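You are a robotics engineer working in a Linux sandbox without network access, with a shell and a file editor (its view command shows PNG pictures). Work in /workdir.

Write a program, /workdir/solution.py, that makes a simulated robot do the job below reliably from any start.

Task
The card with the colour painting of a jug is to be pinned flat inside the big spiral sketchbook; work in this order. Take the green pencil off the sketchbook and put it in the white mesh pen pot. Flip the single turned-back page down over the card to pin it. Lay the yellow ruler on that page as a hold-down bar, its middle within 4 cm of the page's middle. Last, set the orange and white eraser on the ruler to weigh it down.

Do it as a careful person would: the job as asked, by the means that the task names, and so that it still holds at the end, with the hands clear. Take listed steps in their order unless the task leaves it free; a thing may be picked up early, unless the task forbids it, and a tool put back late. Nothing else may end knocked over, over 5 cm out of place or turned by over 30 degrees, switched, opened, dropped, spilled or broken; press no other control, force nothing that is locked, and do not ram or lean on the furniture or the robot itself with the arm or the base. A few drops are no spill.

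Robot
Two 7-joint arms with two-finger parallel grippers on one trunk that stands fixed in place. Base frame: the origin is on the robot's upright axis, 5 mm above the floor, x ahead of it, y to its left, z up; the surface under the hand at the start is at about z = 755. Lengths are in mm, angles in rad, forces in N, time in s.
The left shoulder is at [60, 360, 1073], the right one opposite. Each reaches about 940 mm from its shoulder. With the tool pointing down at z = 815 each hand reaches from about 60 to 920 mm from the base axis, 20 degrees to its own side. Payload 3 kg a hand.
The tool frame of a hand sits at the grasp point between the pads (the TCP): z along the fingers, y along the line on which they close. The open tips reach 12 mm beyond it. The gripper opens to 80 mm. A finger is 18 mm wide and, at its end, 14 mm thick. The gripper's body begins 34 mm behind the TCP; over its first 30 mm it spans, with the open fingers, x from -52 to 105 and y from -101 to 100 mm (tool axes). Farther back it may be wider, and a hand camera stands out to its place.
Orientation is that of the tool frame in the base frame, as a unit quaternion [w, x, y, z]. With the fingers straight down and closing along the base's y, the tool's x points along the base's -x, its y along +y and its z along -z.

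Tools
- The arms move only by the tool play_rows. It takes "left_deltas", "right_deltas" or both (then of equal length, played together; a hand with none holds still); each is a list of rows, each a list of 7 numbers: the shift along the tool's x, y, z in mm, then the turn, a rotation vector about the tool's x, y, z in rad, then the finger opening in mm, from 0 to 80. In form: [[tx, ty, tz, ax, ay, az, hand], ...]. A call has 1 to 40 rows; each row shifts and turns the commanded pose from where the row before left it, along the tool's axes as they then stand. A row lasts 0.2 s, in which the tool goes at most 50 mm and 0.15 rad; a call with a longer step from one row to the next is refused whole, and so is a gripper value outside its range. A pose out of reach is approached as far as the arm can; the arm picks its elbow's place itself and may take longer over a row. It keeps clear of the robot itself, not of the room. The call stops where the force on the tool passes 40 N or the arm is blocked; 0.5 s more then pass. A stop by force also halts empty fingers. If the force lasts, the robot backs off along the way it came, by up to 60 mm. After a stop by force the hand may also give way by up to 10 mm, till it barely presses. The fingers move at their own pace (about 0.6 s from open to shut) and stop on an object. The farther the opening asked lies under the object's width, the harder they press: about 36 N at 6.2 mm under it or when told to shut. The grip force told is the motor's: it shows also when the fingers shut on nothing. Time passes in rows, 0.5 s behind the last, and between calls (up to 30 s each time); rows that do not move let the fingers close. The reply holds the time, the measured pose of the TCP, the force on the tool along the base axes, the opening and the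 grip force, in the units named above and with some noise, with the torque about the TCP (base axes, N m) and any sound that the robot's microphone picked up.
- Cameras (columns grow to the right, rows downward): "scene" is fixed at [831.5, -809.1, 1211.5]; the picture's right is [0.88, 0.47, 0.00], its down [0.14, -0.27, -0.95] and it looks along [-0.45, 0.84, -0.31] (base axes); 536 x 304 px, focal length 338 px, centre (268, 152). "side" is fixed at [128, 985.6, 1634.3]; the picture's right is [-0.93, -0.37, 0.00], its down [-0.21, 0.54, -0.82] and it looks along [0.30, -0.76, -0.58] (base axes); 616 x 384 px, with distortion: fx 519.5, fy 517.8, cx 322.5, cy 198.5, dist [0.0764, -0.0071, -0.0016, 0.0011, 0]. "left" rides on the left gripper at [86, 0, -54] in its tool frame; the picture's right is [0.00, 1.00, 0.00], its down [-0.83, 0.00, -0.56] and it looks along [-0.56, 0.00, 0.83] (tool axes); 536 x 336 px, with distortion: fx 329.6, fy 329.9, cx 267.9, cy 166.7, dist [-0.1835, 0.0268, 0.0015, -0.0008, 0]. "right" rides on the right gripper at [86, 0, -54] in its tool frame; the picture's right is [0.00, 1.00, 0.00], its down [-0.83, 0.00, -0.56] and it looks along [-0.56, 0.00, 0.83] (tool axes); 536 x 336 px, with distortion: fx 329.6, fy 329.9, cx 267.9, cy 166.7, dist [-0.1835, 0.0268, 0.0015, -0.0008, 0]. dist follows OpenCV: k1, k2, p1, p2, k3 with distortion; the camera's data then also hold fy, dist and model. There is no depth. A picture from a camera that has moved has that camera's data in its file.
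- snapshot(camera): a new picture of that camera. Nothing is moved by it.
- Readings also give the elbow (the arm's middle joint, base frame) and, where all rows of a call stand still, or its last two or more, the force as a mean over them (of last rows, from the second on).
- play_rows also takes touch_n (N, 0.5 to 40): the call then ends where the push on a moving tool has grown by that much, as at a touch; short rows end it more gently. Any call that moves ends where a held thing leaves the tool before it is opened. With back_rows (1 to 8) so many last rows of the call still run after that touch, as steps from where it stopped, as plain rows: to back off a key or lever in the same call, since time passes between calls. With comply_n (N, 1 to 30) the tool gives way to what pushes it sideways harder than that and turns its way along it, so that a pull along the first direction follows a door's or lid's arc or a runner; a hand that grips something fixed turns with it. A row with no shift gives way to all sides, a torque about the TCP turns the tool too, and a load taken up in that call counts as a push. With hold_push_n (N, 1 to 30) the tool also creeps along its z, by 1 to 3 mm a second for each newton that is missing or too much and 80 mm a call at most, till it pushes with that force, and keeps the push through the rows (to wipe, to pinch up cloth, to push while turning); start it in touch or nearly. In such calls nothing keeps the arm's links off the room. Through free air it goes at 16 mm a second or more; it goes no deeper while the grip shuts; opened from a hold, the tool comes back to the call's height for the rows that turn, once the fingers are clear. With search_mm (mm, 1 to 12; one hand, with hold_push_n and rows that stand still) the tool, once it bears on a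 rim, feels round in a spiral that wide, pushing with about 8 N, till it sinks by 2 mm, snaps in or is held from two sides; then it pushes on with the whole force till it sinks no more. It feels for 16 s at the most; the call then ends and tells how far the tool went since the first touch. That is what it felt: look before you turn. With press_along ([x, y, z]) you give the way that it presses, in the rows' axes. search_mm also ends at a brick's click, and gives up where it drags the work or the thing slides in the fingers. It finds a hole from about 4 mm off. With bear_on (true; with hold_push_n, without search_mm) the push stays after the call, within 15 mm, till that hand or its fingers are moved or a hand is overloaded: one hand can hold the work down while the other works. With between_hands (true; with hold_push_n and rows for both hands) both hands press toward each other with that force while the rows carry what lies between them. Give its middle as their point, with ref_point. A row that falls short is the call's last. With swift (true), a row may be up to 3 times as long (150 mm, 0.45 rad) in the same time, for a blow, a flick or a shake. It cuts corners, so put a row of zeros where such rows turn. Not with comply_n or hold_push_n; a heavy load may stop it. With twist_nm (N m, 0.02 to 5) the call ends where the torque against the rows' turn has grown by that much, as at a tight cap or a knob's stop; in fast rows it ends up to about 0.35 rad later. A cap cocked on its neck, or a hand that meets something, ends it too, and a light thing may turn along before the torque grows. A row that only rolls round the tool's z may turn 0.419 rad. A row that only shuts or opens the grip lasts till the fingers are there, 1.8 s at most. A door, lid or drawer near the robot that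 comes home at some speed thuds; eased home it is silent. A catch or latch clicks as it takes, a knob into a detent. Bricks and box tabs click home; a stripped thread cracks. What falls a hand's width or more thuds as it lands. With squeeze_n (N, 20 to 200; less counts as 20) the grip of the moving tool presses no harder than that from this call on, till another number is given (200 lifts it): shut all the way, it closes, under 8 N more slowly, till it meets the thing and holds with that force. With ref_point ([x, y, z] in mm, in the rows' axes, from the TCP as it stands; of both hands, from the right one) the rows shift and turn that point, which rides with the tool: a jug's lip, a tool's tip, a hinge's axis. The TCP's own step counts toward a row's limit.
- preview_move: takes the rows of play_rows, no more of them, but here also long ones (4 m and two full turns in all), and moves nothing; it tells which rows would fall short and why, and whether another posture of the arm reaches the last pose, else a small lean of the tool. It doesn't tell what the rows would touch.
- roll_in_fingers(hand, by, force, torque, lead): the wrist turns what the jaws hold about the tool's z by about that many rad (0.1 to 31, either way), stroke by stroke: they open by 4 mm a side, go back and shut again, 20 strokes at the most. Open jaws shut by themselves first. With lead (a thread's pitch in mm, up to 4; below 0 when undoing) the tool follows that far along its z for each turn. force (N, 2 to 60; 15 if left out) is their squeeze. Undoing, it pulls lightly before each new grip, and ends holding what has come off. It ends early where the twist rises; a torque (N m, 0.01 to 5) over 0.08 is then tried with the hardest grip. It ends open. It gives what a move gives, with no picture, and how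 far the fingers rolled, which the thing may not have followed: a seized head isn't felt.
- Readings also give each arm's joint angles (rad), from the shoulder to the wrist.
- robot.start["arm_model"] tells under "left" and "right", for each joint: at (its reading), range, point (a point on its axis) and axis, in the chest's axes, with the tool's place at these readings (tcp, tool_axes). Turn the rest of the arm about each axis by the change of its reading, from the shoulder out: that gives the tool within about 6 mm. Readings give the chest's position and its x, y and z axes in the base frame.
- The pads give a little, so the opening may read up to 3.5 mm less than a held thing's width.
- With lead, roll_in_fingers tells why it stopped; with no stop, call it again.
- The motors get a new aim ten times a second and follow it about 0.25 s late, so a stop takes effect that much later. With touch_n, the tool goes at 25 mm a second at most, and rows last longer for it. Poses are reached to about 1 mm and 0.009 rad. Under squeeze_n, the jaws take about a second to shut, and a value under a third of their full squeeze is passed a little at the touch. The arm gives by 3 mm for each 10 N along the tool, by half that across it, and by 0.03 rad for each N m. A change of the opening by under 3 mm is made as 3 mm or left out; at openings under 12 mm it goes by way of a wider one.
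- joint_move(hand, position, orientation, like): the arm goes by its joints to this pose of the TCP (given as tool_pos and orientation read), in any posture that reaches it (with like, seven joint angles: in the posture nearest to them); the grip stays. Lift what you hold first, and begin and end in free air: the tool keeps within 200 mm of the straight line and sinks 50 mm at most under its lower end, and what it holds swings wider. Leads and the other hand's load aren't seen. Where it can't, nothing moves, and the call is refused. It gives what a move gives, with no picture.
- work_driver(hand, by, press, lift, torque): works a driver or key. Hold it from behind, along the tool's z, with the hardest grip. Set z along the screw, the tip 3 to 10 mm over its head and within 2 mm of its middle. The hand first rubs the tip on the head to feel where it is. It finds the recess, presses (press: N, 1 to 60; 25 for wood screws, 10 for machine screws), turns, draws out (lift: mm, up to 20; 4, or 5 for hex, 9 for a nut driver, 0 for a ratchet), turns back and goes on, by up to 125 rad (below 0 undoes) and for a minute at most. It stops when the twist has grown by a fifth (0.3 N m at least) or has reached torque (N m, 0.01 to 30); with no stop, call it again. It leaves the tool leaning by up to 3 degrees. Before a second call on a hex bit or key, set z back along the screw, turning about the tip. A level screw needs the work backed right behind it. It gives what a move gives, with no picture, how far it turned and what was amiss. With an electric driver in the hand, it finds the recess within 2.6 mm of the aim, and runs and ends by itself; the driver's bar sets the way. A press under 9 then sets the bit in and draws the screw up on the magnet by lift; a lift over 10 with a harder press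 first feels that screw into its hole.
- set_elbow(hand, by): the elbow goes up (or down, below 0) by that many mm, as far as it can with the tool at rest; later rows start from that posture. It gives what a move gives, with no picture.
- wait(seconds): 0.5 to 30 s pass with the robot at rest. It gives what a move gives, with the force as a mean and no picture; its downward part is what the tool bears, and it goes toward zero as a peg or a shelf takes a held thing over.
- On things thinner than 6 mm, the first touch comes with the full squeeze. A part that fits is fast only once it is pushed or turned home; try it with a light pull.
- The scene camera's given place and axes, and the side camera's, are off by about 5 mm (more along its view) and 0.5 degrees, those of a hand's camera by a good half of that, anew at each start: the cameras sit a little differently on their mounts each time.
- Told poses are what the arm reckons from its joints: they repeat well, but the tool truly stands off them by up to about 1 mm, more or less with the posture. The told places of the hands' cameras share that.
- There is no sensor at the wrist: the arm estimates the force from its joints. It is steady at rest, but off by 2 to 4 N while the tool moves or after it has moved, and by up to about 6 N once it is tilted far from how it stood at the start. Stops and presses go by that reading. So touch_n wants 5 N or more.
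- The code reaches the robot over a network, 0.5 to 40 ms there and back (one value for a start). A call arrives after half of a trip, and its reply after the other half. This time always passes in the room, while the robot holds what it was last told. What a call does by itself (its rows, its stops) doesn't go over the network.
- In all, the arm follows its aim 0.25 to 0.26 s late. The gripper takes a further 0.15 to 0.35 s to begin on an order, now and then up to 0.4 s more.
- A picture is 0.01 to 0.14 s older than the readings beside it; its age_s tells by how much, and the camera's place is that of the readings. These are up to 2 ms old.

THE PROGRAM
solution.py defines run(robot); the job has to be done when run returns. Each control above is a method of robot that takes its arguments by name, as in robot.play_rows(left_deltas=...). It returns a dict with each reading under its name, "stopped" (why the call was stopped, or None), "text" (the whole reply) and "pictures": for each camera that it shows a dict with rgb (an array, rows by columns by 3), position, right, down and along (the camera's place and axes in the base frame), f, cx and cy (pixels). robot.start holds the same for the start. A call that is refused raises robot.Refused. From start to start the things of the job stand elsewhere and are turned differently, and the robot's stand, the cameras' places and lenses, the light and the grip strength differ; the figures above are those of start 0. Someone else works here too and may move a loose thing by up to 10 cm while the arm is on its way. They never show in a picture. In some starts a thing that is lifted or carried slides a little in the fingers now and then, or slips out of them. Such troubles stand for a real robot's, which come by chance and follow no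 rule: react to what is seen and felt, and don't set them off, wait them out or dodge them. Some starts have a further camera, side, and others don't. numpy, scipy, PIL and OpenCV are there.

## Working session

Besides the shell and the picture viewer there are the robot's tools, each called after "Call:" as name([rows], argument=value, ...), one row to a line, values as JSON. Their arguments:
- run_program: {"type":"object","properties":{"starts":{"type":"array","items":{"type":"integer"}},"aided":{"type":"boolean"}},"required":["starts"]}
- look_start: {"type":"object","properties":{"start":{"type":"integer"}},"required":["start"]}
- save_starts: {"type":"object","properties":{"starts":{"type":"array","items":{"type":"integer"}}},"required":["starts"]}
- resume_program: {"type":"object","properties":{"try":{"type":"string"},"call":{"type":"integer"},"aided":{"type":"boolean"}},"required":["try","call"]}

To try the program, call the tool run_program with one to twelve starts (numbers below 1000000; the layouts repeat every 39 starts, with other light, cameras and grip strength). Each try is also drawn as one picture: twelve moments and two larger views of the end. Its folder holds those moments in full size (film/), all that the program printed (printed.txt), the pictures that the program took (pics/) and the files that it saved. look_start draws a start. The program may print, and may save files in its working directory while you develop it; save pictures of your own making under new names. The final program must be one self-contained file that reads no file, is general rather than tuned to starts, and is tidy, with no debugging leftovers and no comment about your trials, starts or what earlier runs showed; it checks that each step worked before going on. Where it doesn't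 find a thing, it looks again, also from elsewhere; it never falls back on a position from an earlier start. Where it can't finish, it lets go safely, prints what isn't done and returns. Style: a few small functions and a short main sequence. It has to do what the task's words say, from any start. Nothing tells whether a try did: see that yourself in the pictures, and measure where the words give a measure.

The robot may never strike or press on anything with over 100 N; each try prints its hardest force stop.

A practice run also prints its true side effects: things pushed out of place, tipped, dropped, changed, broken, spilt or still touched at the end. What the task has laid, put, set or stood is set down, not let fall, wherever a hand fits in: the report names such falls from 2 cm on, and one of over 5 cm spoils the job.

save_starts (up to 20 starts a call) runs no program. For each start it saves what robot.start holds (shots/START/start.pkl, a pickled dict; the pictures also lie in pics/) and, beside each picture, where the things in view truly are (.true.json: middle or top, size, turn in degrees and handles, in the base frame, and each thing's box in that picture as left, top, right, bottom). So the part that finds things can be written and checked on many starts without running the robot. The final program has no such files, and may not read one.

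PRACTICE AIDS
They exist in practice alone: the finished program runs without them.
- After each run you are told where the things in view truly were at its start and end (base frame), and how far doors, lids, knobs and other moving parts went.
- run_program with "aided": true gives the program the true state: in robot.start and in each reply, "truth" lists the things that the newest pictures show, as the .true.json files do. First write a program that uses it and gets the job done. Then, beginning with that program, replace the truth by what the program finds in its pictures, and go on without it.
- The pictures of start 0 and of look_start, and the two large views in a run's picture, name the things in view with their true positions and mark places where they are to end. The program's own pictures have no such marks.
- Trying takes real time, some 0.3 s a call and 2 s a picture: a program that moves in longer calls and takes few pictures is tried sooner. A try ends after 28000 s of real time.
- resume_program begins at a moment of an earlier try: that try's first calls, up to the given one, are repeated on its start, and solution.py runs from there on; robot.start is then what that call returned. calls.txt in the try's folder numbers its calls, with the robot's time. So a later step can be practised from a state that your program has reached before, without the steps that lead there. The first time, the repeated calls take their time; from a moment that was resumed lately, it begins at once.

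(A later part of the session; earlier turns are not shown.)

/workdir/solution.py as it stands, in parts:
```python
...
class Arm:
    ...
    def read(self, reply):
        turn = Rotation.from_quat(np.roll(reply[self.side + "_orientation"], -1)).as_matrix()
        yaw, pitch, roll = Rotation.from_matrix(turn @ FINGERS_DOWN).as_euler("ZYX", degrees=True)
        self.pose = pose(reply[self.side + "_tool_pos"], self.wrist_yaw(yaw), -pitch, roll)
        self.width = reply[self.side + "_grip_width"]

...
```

Call:
run_program(starts=[39016,39001,39007,39009,39010,39011,39017,39018,39021,39022,39008,39012])

```text
start 39016: the program ran to its end; ended at 338 s after 231 calls; force stops 0; side effects: none; picture: runs/023_start39016/film.png
truly, at the start (base frame, mm): pencil middle [514.0, 56.0, 782.0], turned 84.0 degrees; pen pot middle [829.0, 305.0, 814.0], turned -33.0 degrees; top sketchbook page middle [571.0, -180.0, 828.0], turned to 151.7 degrees (shut 0.0, open 178.0); ruler middle [436.0, -400.0, 767.0], turned -170.0 degrees; spiral sketchbook middle [592.0, 33.0, 775.0], turned 84.0 degrees; eraser middle [509.0, 300.0, 771.0], turned 120.0 degrees; rinse cup middle [669.0, -251.0, 803.0], turned 84.0 degrees; painted jug card middle [623.0, 35.0, 778.0], turned 84.0 degrees
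truly, at the end (base frame, mm): pencil middle [843.0, 296.0, 841.0], turned -35.0 degrees; pen pot middle [830.0, 305.0, 814.0], turned -33.0 degrees; top sketchbook page middle [593.0, 38.0, 779.0], turned to 0.4 degrees (shut 0.0, open 178.0); ruler middle [592.0, 36.0, 781.0], turned 174.0 degrees; spiral sketchbook middle [592.0, 33.0, 775.0], turned 84.0 degrees; eraser middle [591.0, 37.0, 788.0], turned 174.0 degrees; black drawing pen middle [533.0, -790.0, 771.0], turned 84.0 degrees
truly, parts that move: top sketchbook page turns from 0 (shut) to 178 (open) degrees: 151.7 at the start, 0.4 to 151.7 on the way, 0.4 at the end; water mister trigger turns from 0 (shut) to 20 (open) degrees: -0 at the start, -0 to -0 on the way, -0 at the end
lay_ruler: stopped in row 8 (right hand): the held thing left the tool; the commanded pose is now the measured one
lay_ruler: the fingers did not close on the thing
Done.

start 39001: the program ran to its end; ended at 263 s after 171 calls; force stops 1, the hardest at 40 N; side effects: none; picture: runs/023_start39001/film.png
truly, at the start (base frame, mm): pencil middle [406.0, 147.0, 784.0], turned 96.0 degrees; pen pot middle [474.0, 563.0, 816.0], turned 64.0 degrees; top sketchbook page middle [511.0, -72.0, 829.0], turned to 151.7 degrees (shut 0.0, open 178.0); ruler middle [400.0, -274.0, 769.0], turned -35.0 degrees; spiral sketchbook middle [487.0, 140.0, 777.0], turned 96.0 degrees; eraser middle [322.0, 489.0, 773.0], turned 78.0 degrees; rinse cup middle [623.0, -121.0, 805.0], turned 96.0 degrees
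truly, at the end (base frame, mm): pencil middle [488.0, 554.0, 843.0], turned -28.0 degrees; pen pot middle [474.0, 563.0, 816.0], turned 64.0 degrees; top sketchbook page middle [487.0, 146.0, 781.0], turned to 0.4 degrees (shut 0.0, open 178.0); ruler middle [486.0, 144.0, 782.0], turned 6.0 degrees; spiral sketchbook middle [487.0, 140.0, 777.0], turned 96.0 degrees; eraser middle [483.0, 147.0, 790.0], turned 6.0 degrees
truly, parts that move: top sketchbook page turns from 0 (shut) to 178 (open) degrees: 151.7 at the start, 0.4 to 151.7 on the way, 0.4 at the end
Done.

start 39007: the program ran to its end; ended at 346 s after 233 calls; force stops 0; side effects: none; picture: runs/023_start39007/film.png
truly, at the start (base frame, mm): pencil middle [407.0, 110.0, 781.0], turned 96.0 degrees; pen pot middle [742.0, 415.0, 814.0], turned -135.0 degrees; top sketchbook page middle [511.0, -109.0, 827.0], turned to 151.7 degrees (shut 0.0, open 178.0); ruler middle [421.0, -424.0, 767.0], turned -47.0 degrees; spiral sketchbook middle [488.0, 104.0, 775.0], turned 96.0 degrees; eraser middle [623.0, 370.0, 771.0], turned -141.0 degrees; rinse cup middle [622.0, -158.0, 803.0], turned 96.0 degrees; painted jug card middle [518.0, 112.0, 778.0], turned 96.0 degrees; used sienna paint pan middle [728.0, -65.0, 780.0], turned -84.0 degrees; used sap green paint pan middle [730.0, -83.0, 780.0], turned -84.0 degrees; used umber paint pan middle [732.0, -102.0, 780.0], turned -84.0 degrees; used olive paint pan middle [734.0, -120.0, 780.0], turned -84.0 degrees; used sepia paint pan middle [736.0, -139.0, 780.0], turned -84.0 degrees; used slate paint pan middle [738.0, -157.0, 780.0], turned -84.0 degrees; used teal paint pan middle [748.0, -63.0, 780.0],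 turned -84.0 degrees; used sky blue paint pan middle [750.0, -81.0, 780.0], turned -84.0 degrees
truly, at the end (base frame, mm): pencil middle [753.0, 403.0, 841.0], turned -42.0 degrees; pen pot middle [742.0, 415.0, 814.0], turned -135.0 degrees; top sketchbook page middle [488.0, 109.0, 779.0], turned to 0.4 degrees (shut 0.0, open 178.0); ruler middle [483.0, 109.0, 780.0], turned -174.0 degrees; spiral sketchbook middle [488.0, 104.0, 775.0], turned 96.0 degrees; eraser middle [480.0, 109.0, 788.0], turned -174.0 degrees
truly, parts that move: top sketchbook page turns from 0 (shut) to 178 (open) degrees: 151.7 at the start, 0.4 to 151.7 on the way, 0.4 at the end; water mister trigger turns from 0 (shut) to 20 (open) degrees: -0 at the start, -0 to -0 on the way, -0 at the end
pot_pencil: the pencil is no longer where it was seen
lay_ruler: stopped in row 11 (right hand): the held thing left the tool; the commanded pose is now the measured one
lay_ruler: the ruler is no longer where it was seen
Done.

start 39009: the program ran to its end; ended at 324 s after 200 calls; force stops 0; side effects: none; picture: runs/023_start39009/film.png
truly, at the start (base frame, mm): pencil middle [418.0, 40.0, 767.0], turned 87.0 degrees; pen pot middle [678.0, 280.0, 799.0], turned 22.0 degrees; top sketchbook page middle [486.0, -193.0, 812.0], turned to 151.7 degrees (shut 0.0, open 178.0); ruler middle [358.0, -532.0, 752.0], turned 177.0 degrees; spiral sketchbook middle [497.0, 20.0, 760.0], turned 87.0 degrees; eraser middle [555.0, 333.0, 756.0], turned -146.0 degrees; rinse cup middle [588.0, -259.0, 788.0], turned 87.0 degrees; used sienna paint pan middle [707.0, -184.0, 765.0], turned -93.0 degrees; used sap green paint pan middle [706.0, -202.0, 765.0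], turned -93.0 degrees; used umber paint pan middle [705.0, -221.0, 765.0], turned -93.0 degrees; used olive paint pan middle [704.0, -239.0, 765.0], turned -93.0 degrees; used sepia paint pan middle [703.0, -258.0, 765.0], turned -93.0 degrees; painted jug card middle [528.0, 24.0, 763.0], turned 87.0 degrees; used slate paint pan middle [702.0, -276.0, 765.0], turned -93.0 degrees; used teal paint pan middle [728.0, -185.0, 765.0], turned -93.0 degrees; used sky blue paint pan middle [727.0, -203.0, 765.0], turned -93.0 degrees
truly, at the end (base frame, mm): pencil middle [690.0, 269.0, 826.0], turned -44.0 degrees; pen pot middle [678.0, 280.0, 799.0], turned 22.0 degrees; top sketchbook page middle [498.0, 26.0, 764.0], turned to 0.4 degrees (shut 0.0, open 178.0); ruler middle [496.0, 26.0, 766.0], turned 177.0 degrees; spiral sketchbook middle [497.0, 21.0, 760.0], turned 87.0 degrees; eraser middle [492.0, 25.0, 773.0], turned -2.0 degrees; black drawing pen middle [477.0, -804.0, 756.0], turned 87.0 degrees
truly, parts that move: top sketchbook page turns from 0 (shut) to 178 (open) degrees: 151.7 at the start, 0.4 to 151.7 on the way, 0.4 at the end; water mister trigger turns from 0 (shut) to 20 (open) degrees: -0 at the start, -0 to -0 on the way, -0 at the end
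lay_ruler: stopped in row 11 (right hand): the held thing left the tool; the commanded pose is now the measured one
Done.

start 39010: the program ran to its end; ended at 282 s after 179 calls; force stops 0; side effects: none; picture: runs/023_start39010/film.png
truly, at the start (base frame, mm): pencil middle [435.0, -5.0, 785.0], turned 84.0 degrees; pen pot middle [791.0, 265.0, 818.0], turned 0.0 degrees; top sketchbook page middle [491.0, -241.0, 831.0], turned to 151.7 degrees (shut 0.0, open 178.0); ruler middle [368.0, -499.0, 770.0], turned 24.0 degrees; spiral sketchbook middle [513.0, -28.0, 778.0], turned 84.0 degrees; eraser middle [576.0, 281.0, 774.0], turned 27.0 degrees; rinse cup middle [589.0, -312.0, 806.0], turned 84.0 degrees
truly, at the end (base frame, mm): pencil middle [797.0, 249.0, 845.0], turned -51.0 degrees; pen pot middle [791.0, 265.0, 818.0], turned 0.0 degrees; top sketchbook page middle [514.0, -22.0, 782.0], turned to 0.4 degrees (shut 0.0, open 178.0); ruler middle [513.0, -21.0, 784.0], turned -6.0 degrees; spiral sketchbook middle [513.0, -28.0, 778.0], turned 84.0 degrees; eraser middle [511.0, -24.0, 791.0], turned -7.0 degrees; black drawing pen middle [450.0, -851.0, 774.0], turned 84.0 degrees; sponge middle [583.0, -714.0, 783.0]
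truly, parts that move: top sketchbook page turns from 0 (shut) to 178 (open) degrees: 151.7 at the start, 0.4 to 151.7 on the way, 0.4 at the end; water mister trigger turns from 0 (shut) to 20 (open) degrees: -0 at the start, -0 to -0 on the way, -0 at the end
Done.

start 39011: the program ran to its end; ended at 267 s after 169 calls; force stops 0; side effects: none; picture: runs/023_start39011/film.png
truly, at the start (base frame, mm): pencil middle [448.0, 101.0, 783.0], turned 96.0 degrees; pen pot middle [473.0, 553.0, 815.0], turned 32.0 degrees; top sketchbook page middle [550.0, -119.0, 829.0], turned to 151.7 degrees (shut 0.0, open 178.0); ruler middle [549.0, -341.0, 768.0], turned 102.0 degrees; spiral sketchbook middle [529.0, 94.0, 776.0], turned 96.0 degrees; eraser middle [387.0, 318.0, 772.0], turned 92.0 degrees; rinse cup middle [661.0, -169.0, 804.0], turned 96.0 degrees; painted jug card middle [558.0, 102.0, 779.0], turned 96.0 degrees; used sienna paint pan middle [767.0, -76.0, 782.0], turned -84.0 degrees; used sap green paint pan middle [769.0, -94.0, 782.0], turned -84.0 degrees; used umber paint pan middle [771.0, -113.0, 782.0], turned -84.0 degrees; used olive paint pan middle [773.0, -131.0, 782.0], turned -84.0 degrees; used sepia paint pan middle [774.0, -150.0, 782.0], turned -84.0 degrees; used teal paint pan middle [788.0, -74.0, 782.0], turned -84.0 degrees; used sky blue paint pan middle [789.0, -92.0, 782.0], turned -84.0 degrees; used slate paint pan middle [776.0, -168.0, 782.0], turned -84.0 degrees
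truly, at the end (base frame, mm): pencil middle [487.0, 544.0, 842.0], turned -25.0 degrees; pen pot middle [473.0, 553.0, 815.0], turned 32.0 degrees; top sketchbook page middle [528.0, 99.0, 780.0], turned to 0.4 degrees (shut 0.0, open 178.0); ruler middle [528.0, 100.0, 782.0], turned 5.0 degrees; spiral sketchbook middle [529.0, 94.0, 776.0], turned 96.0 degrees; eraser middle [527.0, 100.0, 789.0], turned -175.0 degrees
truly, parts that move: top sketchbook page turns from 0 (shut) to 178 (open) degrees: 151.7 at the start, 0.4 to 151.7 on the way, 0.4 at the end
Done.

start 39017: the program ran to its end; ended at 263 s after 170 calls; force stops 0; side effects: none; picture: runs/023_start39017/film.png
truly, at the start (base frame, mm): pencil middle [450.0, 92.0, 782.0], turned 86.0 degrees; pen pot middle [607.0, 263.0, 815.0], turned 1.0 degrees; top sketchbook page middle [514.0, -143.0, 828.0], turned to 151.7 degrees (shut 0.0, open 178.0); ruler middle [390.0, -436.0, 767.0], turned -176.0 degrees; spiral sketchbook middle [528.0, 71.0, 775.0], turned 86.0 degrees; eraser middle [526.0, 410.0, 772.0], turned 64.0 degrees; rinse cup middle [615.0, -210.0, 803.0], turned 86.0 degrees; used umber paint pan middle [733.0, -173.0, 781.0], turned -94.0 degrees; used olive paint pan middle [731.0, -192.0, 781.0], turned -94.0 degrees; used sap green paint pan middle [734.0, -154.0, 781.0], turned -94.0 degrees; used sepia paint pan middle [730.0, -210.0, 781.0], turned -94.0 degrees; used sienna paint pan middle [735.0, -136.0, 781.0], turned -94.0 degrees; used slate paint pan middle [729.0, -229.0, 781.0], turned -94.0 degrees; used black paint pan middle [728.0, -247.0, 781.0], turned -94.0 degrees; used indigo paint pan middle [753.0, -174.0, 781.0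], turned -94.0 degrees; used turquoise paint pan middle [752.0, -193.0, 781.0], turned -94.0 degrees
truly, at the end (base frame, mm): pencil middle [614.0, 248.0, 841.0], turned -60.0 degrees; pen pot middle [607.0, 263.0, 815.0], turned 1.0 degrees; top sketchbook page middle [529.0, 76.0, 779.0], turned to 0.4 degrees (shut 0.0, open 178.0); ruler middle [528.0, 73.0, 781.0], turned 176.0 degrees; spiral sketchbook middle [528.0, 71.0, 775.0], turned 86.0 degrees; eraser middle [527.0, 75.0, 788.0], turned 176.0 degrees; black drawing pen middle [497.0, -753.0, 771.0], turned 86.0 degrees; black pen cap middle [551.0, -756.0, 772.0], turned 86.0 degrees
truly, parts that move: top sketchbook page turns from 0 (shut) to 178 (open) degrees: 151.7 at the start, 0.4 to 151.7 on the way, 0.4 at the end
Done.

start 39018: the program ran to its end; ended at 279 s after 171 calls; force stops 0; side effects: none; picture: runs/023_start39018/film.png
truly, at the start (base frame, mm): pencil middle [422.0, 94.0, 782.0], turned 86.0 degrees; pen pot middle [466.0, 461.0, 815.0], turned -152.0 degrees; top sketchbook page middle [485.0, -140.0, 828.0], turned to 151.7 degrees (shut 0.0, open 178.0); ruler middle [320.0, -364.0, 767.0], turned -63.0 degrees; spiral sketchbook middle [501.0, 73.0, 775.0], turned 86.0 degrees; eraser middle [590.0, 465.0, 772.0], turned -25.0 degrees; painted jug card middle [531.0, 76.0, 779.0], turned 86.0 degrees
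truly, at the end (base frame, mm): pencil middle [477.0, 449.0, 842.0], turned -46.0 degrees; pen pot middle [466.0, 461.0, 815.0], turned -152.0 degrees; top sketchbook page middle [504.0, 77.0, 779.0], turned to 0.4 degrees (shut 0.0, open 178.0); ruler middle [501.0, 76.0, 781.0], turned -5.0 degrees; spiral sketchbook middle [504.0, 72.0, 775.0], turned 86.0 degrees; eraser middle [502.0, 79.0, 788.0], turned -5.0 degrees; black drawing pen middle [464.0, -751.0, 771.0], turned 86.0 degrees; black pen cap middle [519.0, -754.0, 772.0], turned 86.0 degrees; sponge middle [592.0, -610.0, 780.0]
truly, parts that move: top sketchbook page turns from 0 (shut) to 178 (open) degrees: 151.7 at the start, 0.4 to 151.7 on the way, 0.4 at the end
Done.

start 39021: the program ran to its end; ended at 315 s after 206 calls; force stops 0; side effects: none; picture: runs/023_start39021/film.png
truly, at the start (base frame, mm): pencil middle [506.0, 9.0, 776.0], turned 95.0 degrees; pen pot middle [846.0, 97.0, 809.0], turned 123.0 degrees; top sketchbook page middle [606.0, -213.0, 822.0], turned to 151.7 degrees (shut 0.0, open 178.0); ruler middle [499.0, -423.0, 761.0], turned 39.0 degrees; spiral sketchbook middle [587.0, 0.0, 769.0], turned 95.0 degrees; eraser middle [555.0, 381.0, 765.0], turned -118.0 degrees; rinse cup middle [716.0, -264.0, 797.0], turned 95.0 degrees; painted jug card middle [616.0, 9.0, 772.0], turned 95.0 degrees
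truly, at the end (base frame, mm): pencil middle [862.0, 101.0, 836.0], turned 19.0 degrees; pen pot middle [846.0, 97.0, 809.0], turned 123.0 degrees; top sketchbook page middle [586.0, 6.0, 773.0], turned to 0.4 degrees (shut 0.0, open 178.0); ruler middle [588.0, 5.0, 775.0], turned 5.0 degrees; spiral sketchbook middle [587.0, 1.0, 769.0], turned 95.0 degrees; eraser middle [586.0, 3.0, 782.0], turned 5.0 degrees
truly, parts that move: top sketchbook page turns from 0 (shut) to 178 (open) degrees: 151.7 at the start, 0.4 to 151.7 on the way, 0.4 at the end
pot_pencil: stopped in row 7 (left hand): the held thing left the tool; the commanded pose is now the measured one
lay_ruler: stopped in row 16 (right hand): the held thing left the tool; the commanded pose is now the measured one
Done.

start 39022: the program ran to its end; ended at 284 s after 175 calls; force stops 0; side effects: none; picture: runs/023_start39022/film.png
truly, at the start (base frame, mm): pencil middle [447.0, 48.0, 774.0], turned 89.0 degrees; pen pot middle [565.0, 297.0, 807.0], turned -66.0 degrees; top sketchbook page middle [522.0, -184.0, 820.0], turned to 151.7 degrees (shut 0.0, open 178.0); ruler middle [430.0, -565.0, 759.0], turned 81.0 degrees; spiral sketchbook middle [527.0, 30.0, 768.0], turned 89.0 degrees; eraser middle [709.0, 247.0, 764.0], turned 137.0 degrees
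truly, at the end (base frame, mm): pencil middle [572.0, 282.0, 834.0], turned -57.0 degrees; pen pot middle [565.0, 297.0, 807.0], turned -66.0 degrees; top sketchbook page middle [527.0, 36.0, 772.0], turned to 0.4 degrees (shut 0.0, open 178.0); ruler middle [524.0, 35.0, 773.0], turned -2.0 degrees; spiral sketchbook middle [527.0, 30.0, 768.0], turned 89.0 degrees; eraser middle [522.0, 35.0, 780.0], turned 178.0 degrees
truly, parts that move: top sketchbook page turns from 0 (shut) to 178 (open) degrees: 151.7 at the start, 0.4 to 151.7 on the way, 0.4 at the end
Done.

start 39008: the program ran to its end; ended at 278 s after 184 calls; force stops 0; side effects: none; picture: runs/023_start39008/film.png
truly, at the start (base frame, mm): pencil middle [464.0, 80.0, 782.0], turned 94.0 degrees; pen pot middle [449.0, 415.0, 814.0], turned -2.0 degrees; top sketchbook page middle [560.0, -144.0, 827.0], turned to 151.7 degrees (shut 0.0, open 178.0); ruler middle [461.0, -217.0, 767.0], turned -10.0 degrees; spiral sketchbook middle [545.0, 70.0, 775.0], turned 94.0 degrees; eraser middle [672.0, 379.0, 771.0], turned 169.0 degrees; rinse cup middle [668.0, -197.0, 803.0], turned 94.0 degrees; used umber paint pan middle [780.0, -145.0, 780.0], turned -86.0 degrees; used sap green paint pan middle [779.0, -127.0, 780.0], turned -86.0 degrees; used olive paint pan middle [781.0, -164.0, 780.0], turned -86.0 degrees; used sienna paint pan middle [777.0, -108.0, 780.0], turned -86.0 degrees; used sepia paint pan middle [783.0, -182.0, 780.0], turned -86.0 degrees; used slate paint pan middle [784.0, -201.0, 780.0], turned -86.0 degrees; used black paint pan middle [785.0, -219.0, 780.0], turned -86.0 degrees; used indigo paint pan middle [801.0, -144.0, 780.0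], turned -86.0 degrees; used sky blue paint pan middle [799.0, -125.0, 780.0], turned -86.0 degrees
truly, at the end (base frame, mm): pencil middle [457.0, 401.0, 841.0], turned -62.0 degrees; pen pot middle [449.0, 415.0, 814.0], turned -2.0 degrees; top sketchbook page middle [545.0, 75.0, 779.0], turned to 0.4 degrees (shut 0.0, open 178.0); ruler middle [543.0, 73.0, 780.0], turned 4.0 degrees; spiral sketchbook middle [545.0, 70.0, 775.0], turned 94.0 degrees; eraser middle [541.0, 70.0, 788.0], turned -177.0 degrees
truly, parts that move: top sketchbook page turns from 0 (shut) to 178 (open) degrees: 151.7 at the start, 0.4 to 151.7 on the way, 0.4 at the end; used paint box lid turns from 0 (shut) to 185 (open) degrees: 183.2 at the start, 183.2 to 183.2 on the way, 183.2 at the end
Done.

start 39012: the program ran to its end; ended at 302 s after 199 calls; force stops 0; side effects: none; picture: runs/023_start39012/film.png
truly, at the start (base frame, mm): pencil middle [464.0, 43.0, 782.0], turned 89.0 degrees; pen pot middle [743.0, 415.0, 814.0], turned 18.0 degrees; top sketchbook page middle [540.0, -188.0, 827.0], turned to 151.7 degrees (shut 0.0, open 178.0); ruler middle [421.0, -288.0, 767.0], turned 25.0 degrees; spiral sketchbook middle [544.0, 26.0, 775.0], turned 89.0 degrees; eraser middle [501.0, 228.0, 771.0], turned -117.0 degrees; rinse cup middle [644.0, -250.0, 803.0], turned 89.0 degrees
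truly, at the end (base frame, mm): pencil middle [754.0, 402.0, 841.0], turned -38.0 degrees; pen pot middle [743.0, 415.0, 814.0], turned 18.0 degrees; top sketchbook page middle [544.0, 31.0, 779.0], turned to 0.4 degrees (shut 0.0, open 178.0); ruler middle [543.0, 30.0, 780.0], turned -1.0 degrees; spiral sketchbook middle [544.0, 26.0, 775.0], turned 89.0 degrees; eraser middle [542.0, 30.0, 788.0], turned 179.0 degrees
truly, parts that move: top sketchbook page turns from 0 (shut) to 178 (open) degrees: 151.7 at the start, 0.4 to 151.7 on the way, 0.4 at the end; water mister trigger turns from 0 (shut) to 20 (open) degrees: -0 at the start, -0 to -0 on the way, -0 at the end
lay_ruler: the fingers did not close on the thing
Done.
```

```bash
cd /workdir && wc -l solution.py && python -c "import ast;ast.parse(open('solution.py').read());print('ok')" && ls runs | tail -14 && ls runs/023_start39021 && grep -n "open(\|pickle\|imwrite\|truth" solution.py | head
```

```text
930 solution.py
ok
022_start98802
022_start994008
023_start39001
023_start39007
023_start39008
023_start39009
023_start39010
023_start39011
023_start39012
023_start39016
023_start39017
023_start39018
023_start39021
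023_start39022
calls.txt
film
film.png
pics
printed.txt
solution.py
```

View /workdir/runs/023_start39021/film.png

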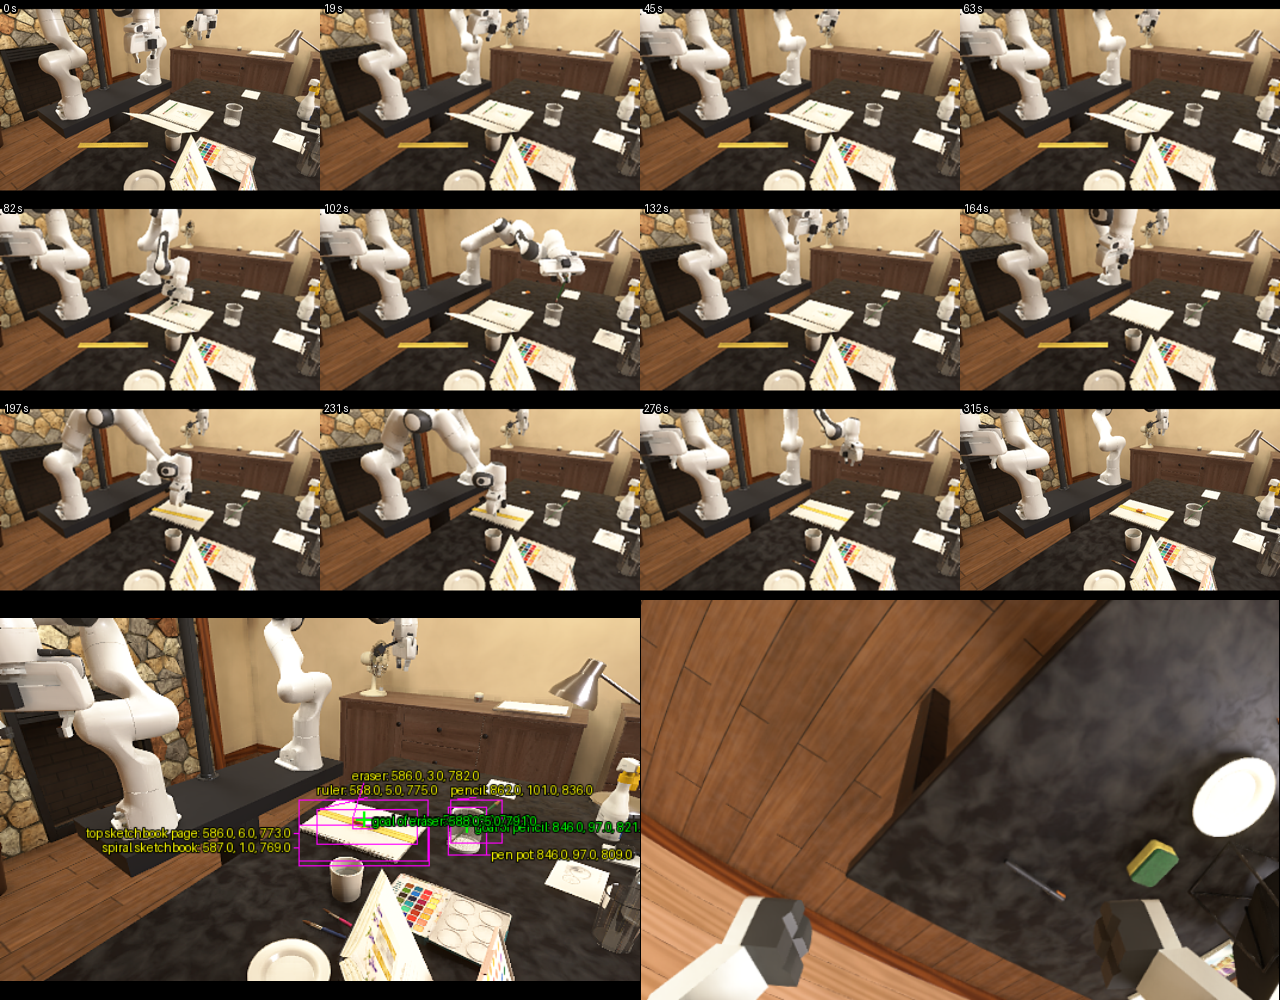

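```bash
cd /workdir && for d in runs/023_start*; do cmp solution.py $d/solution.py && echo "same $d"; sed 's/^/    /' $d/printed.txt | head -12; done
```

```text
same runs/023_start39001
    Done.
same runs/023_start39007
    pot_pencil: the pencil is no longer where it was seen
    lay_ruler: stopped in row 11 (right hand): the held thing left the tool; the commanded pose is now the measured one
    lay_ruler: the ruler is no longer where it was seen
    Done.
same runs/023_start39008
    Done.
same runs/023_start39009
    lay_ruler: stopped in row 11 (right hand): the held thing left the tool; the commanded pose is now the measured one
    Done.
same runs/023_start39010
    Done.
same runs/023_start39011
    Done.
same runs/023_start39012
    lay_ruler: the fingers did not close on the thing
    Done.
same runs/023_start39016
    lay_ruler: stopped in row 8 (right hand): the held thing left the tool; the commanded pose is now the measured one
    lay_ruler: the fingers did not close on the thing
    Done.
same runs/023_start39017
    Done.
same runs/023_start39018
    Done.
same runs/023_start39021
    pot_pencil: stopped in row 7 (left hand): the held thing left the tool; the commanded pose is now the measured one
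    lay_ruler: stopped in row 16 (right hand): the held thing left the tool; the commanded pose is now the measured one
    Done.
same runs/023_start39022
    Done.
```

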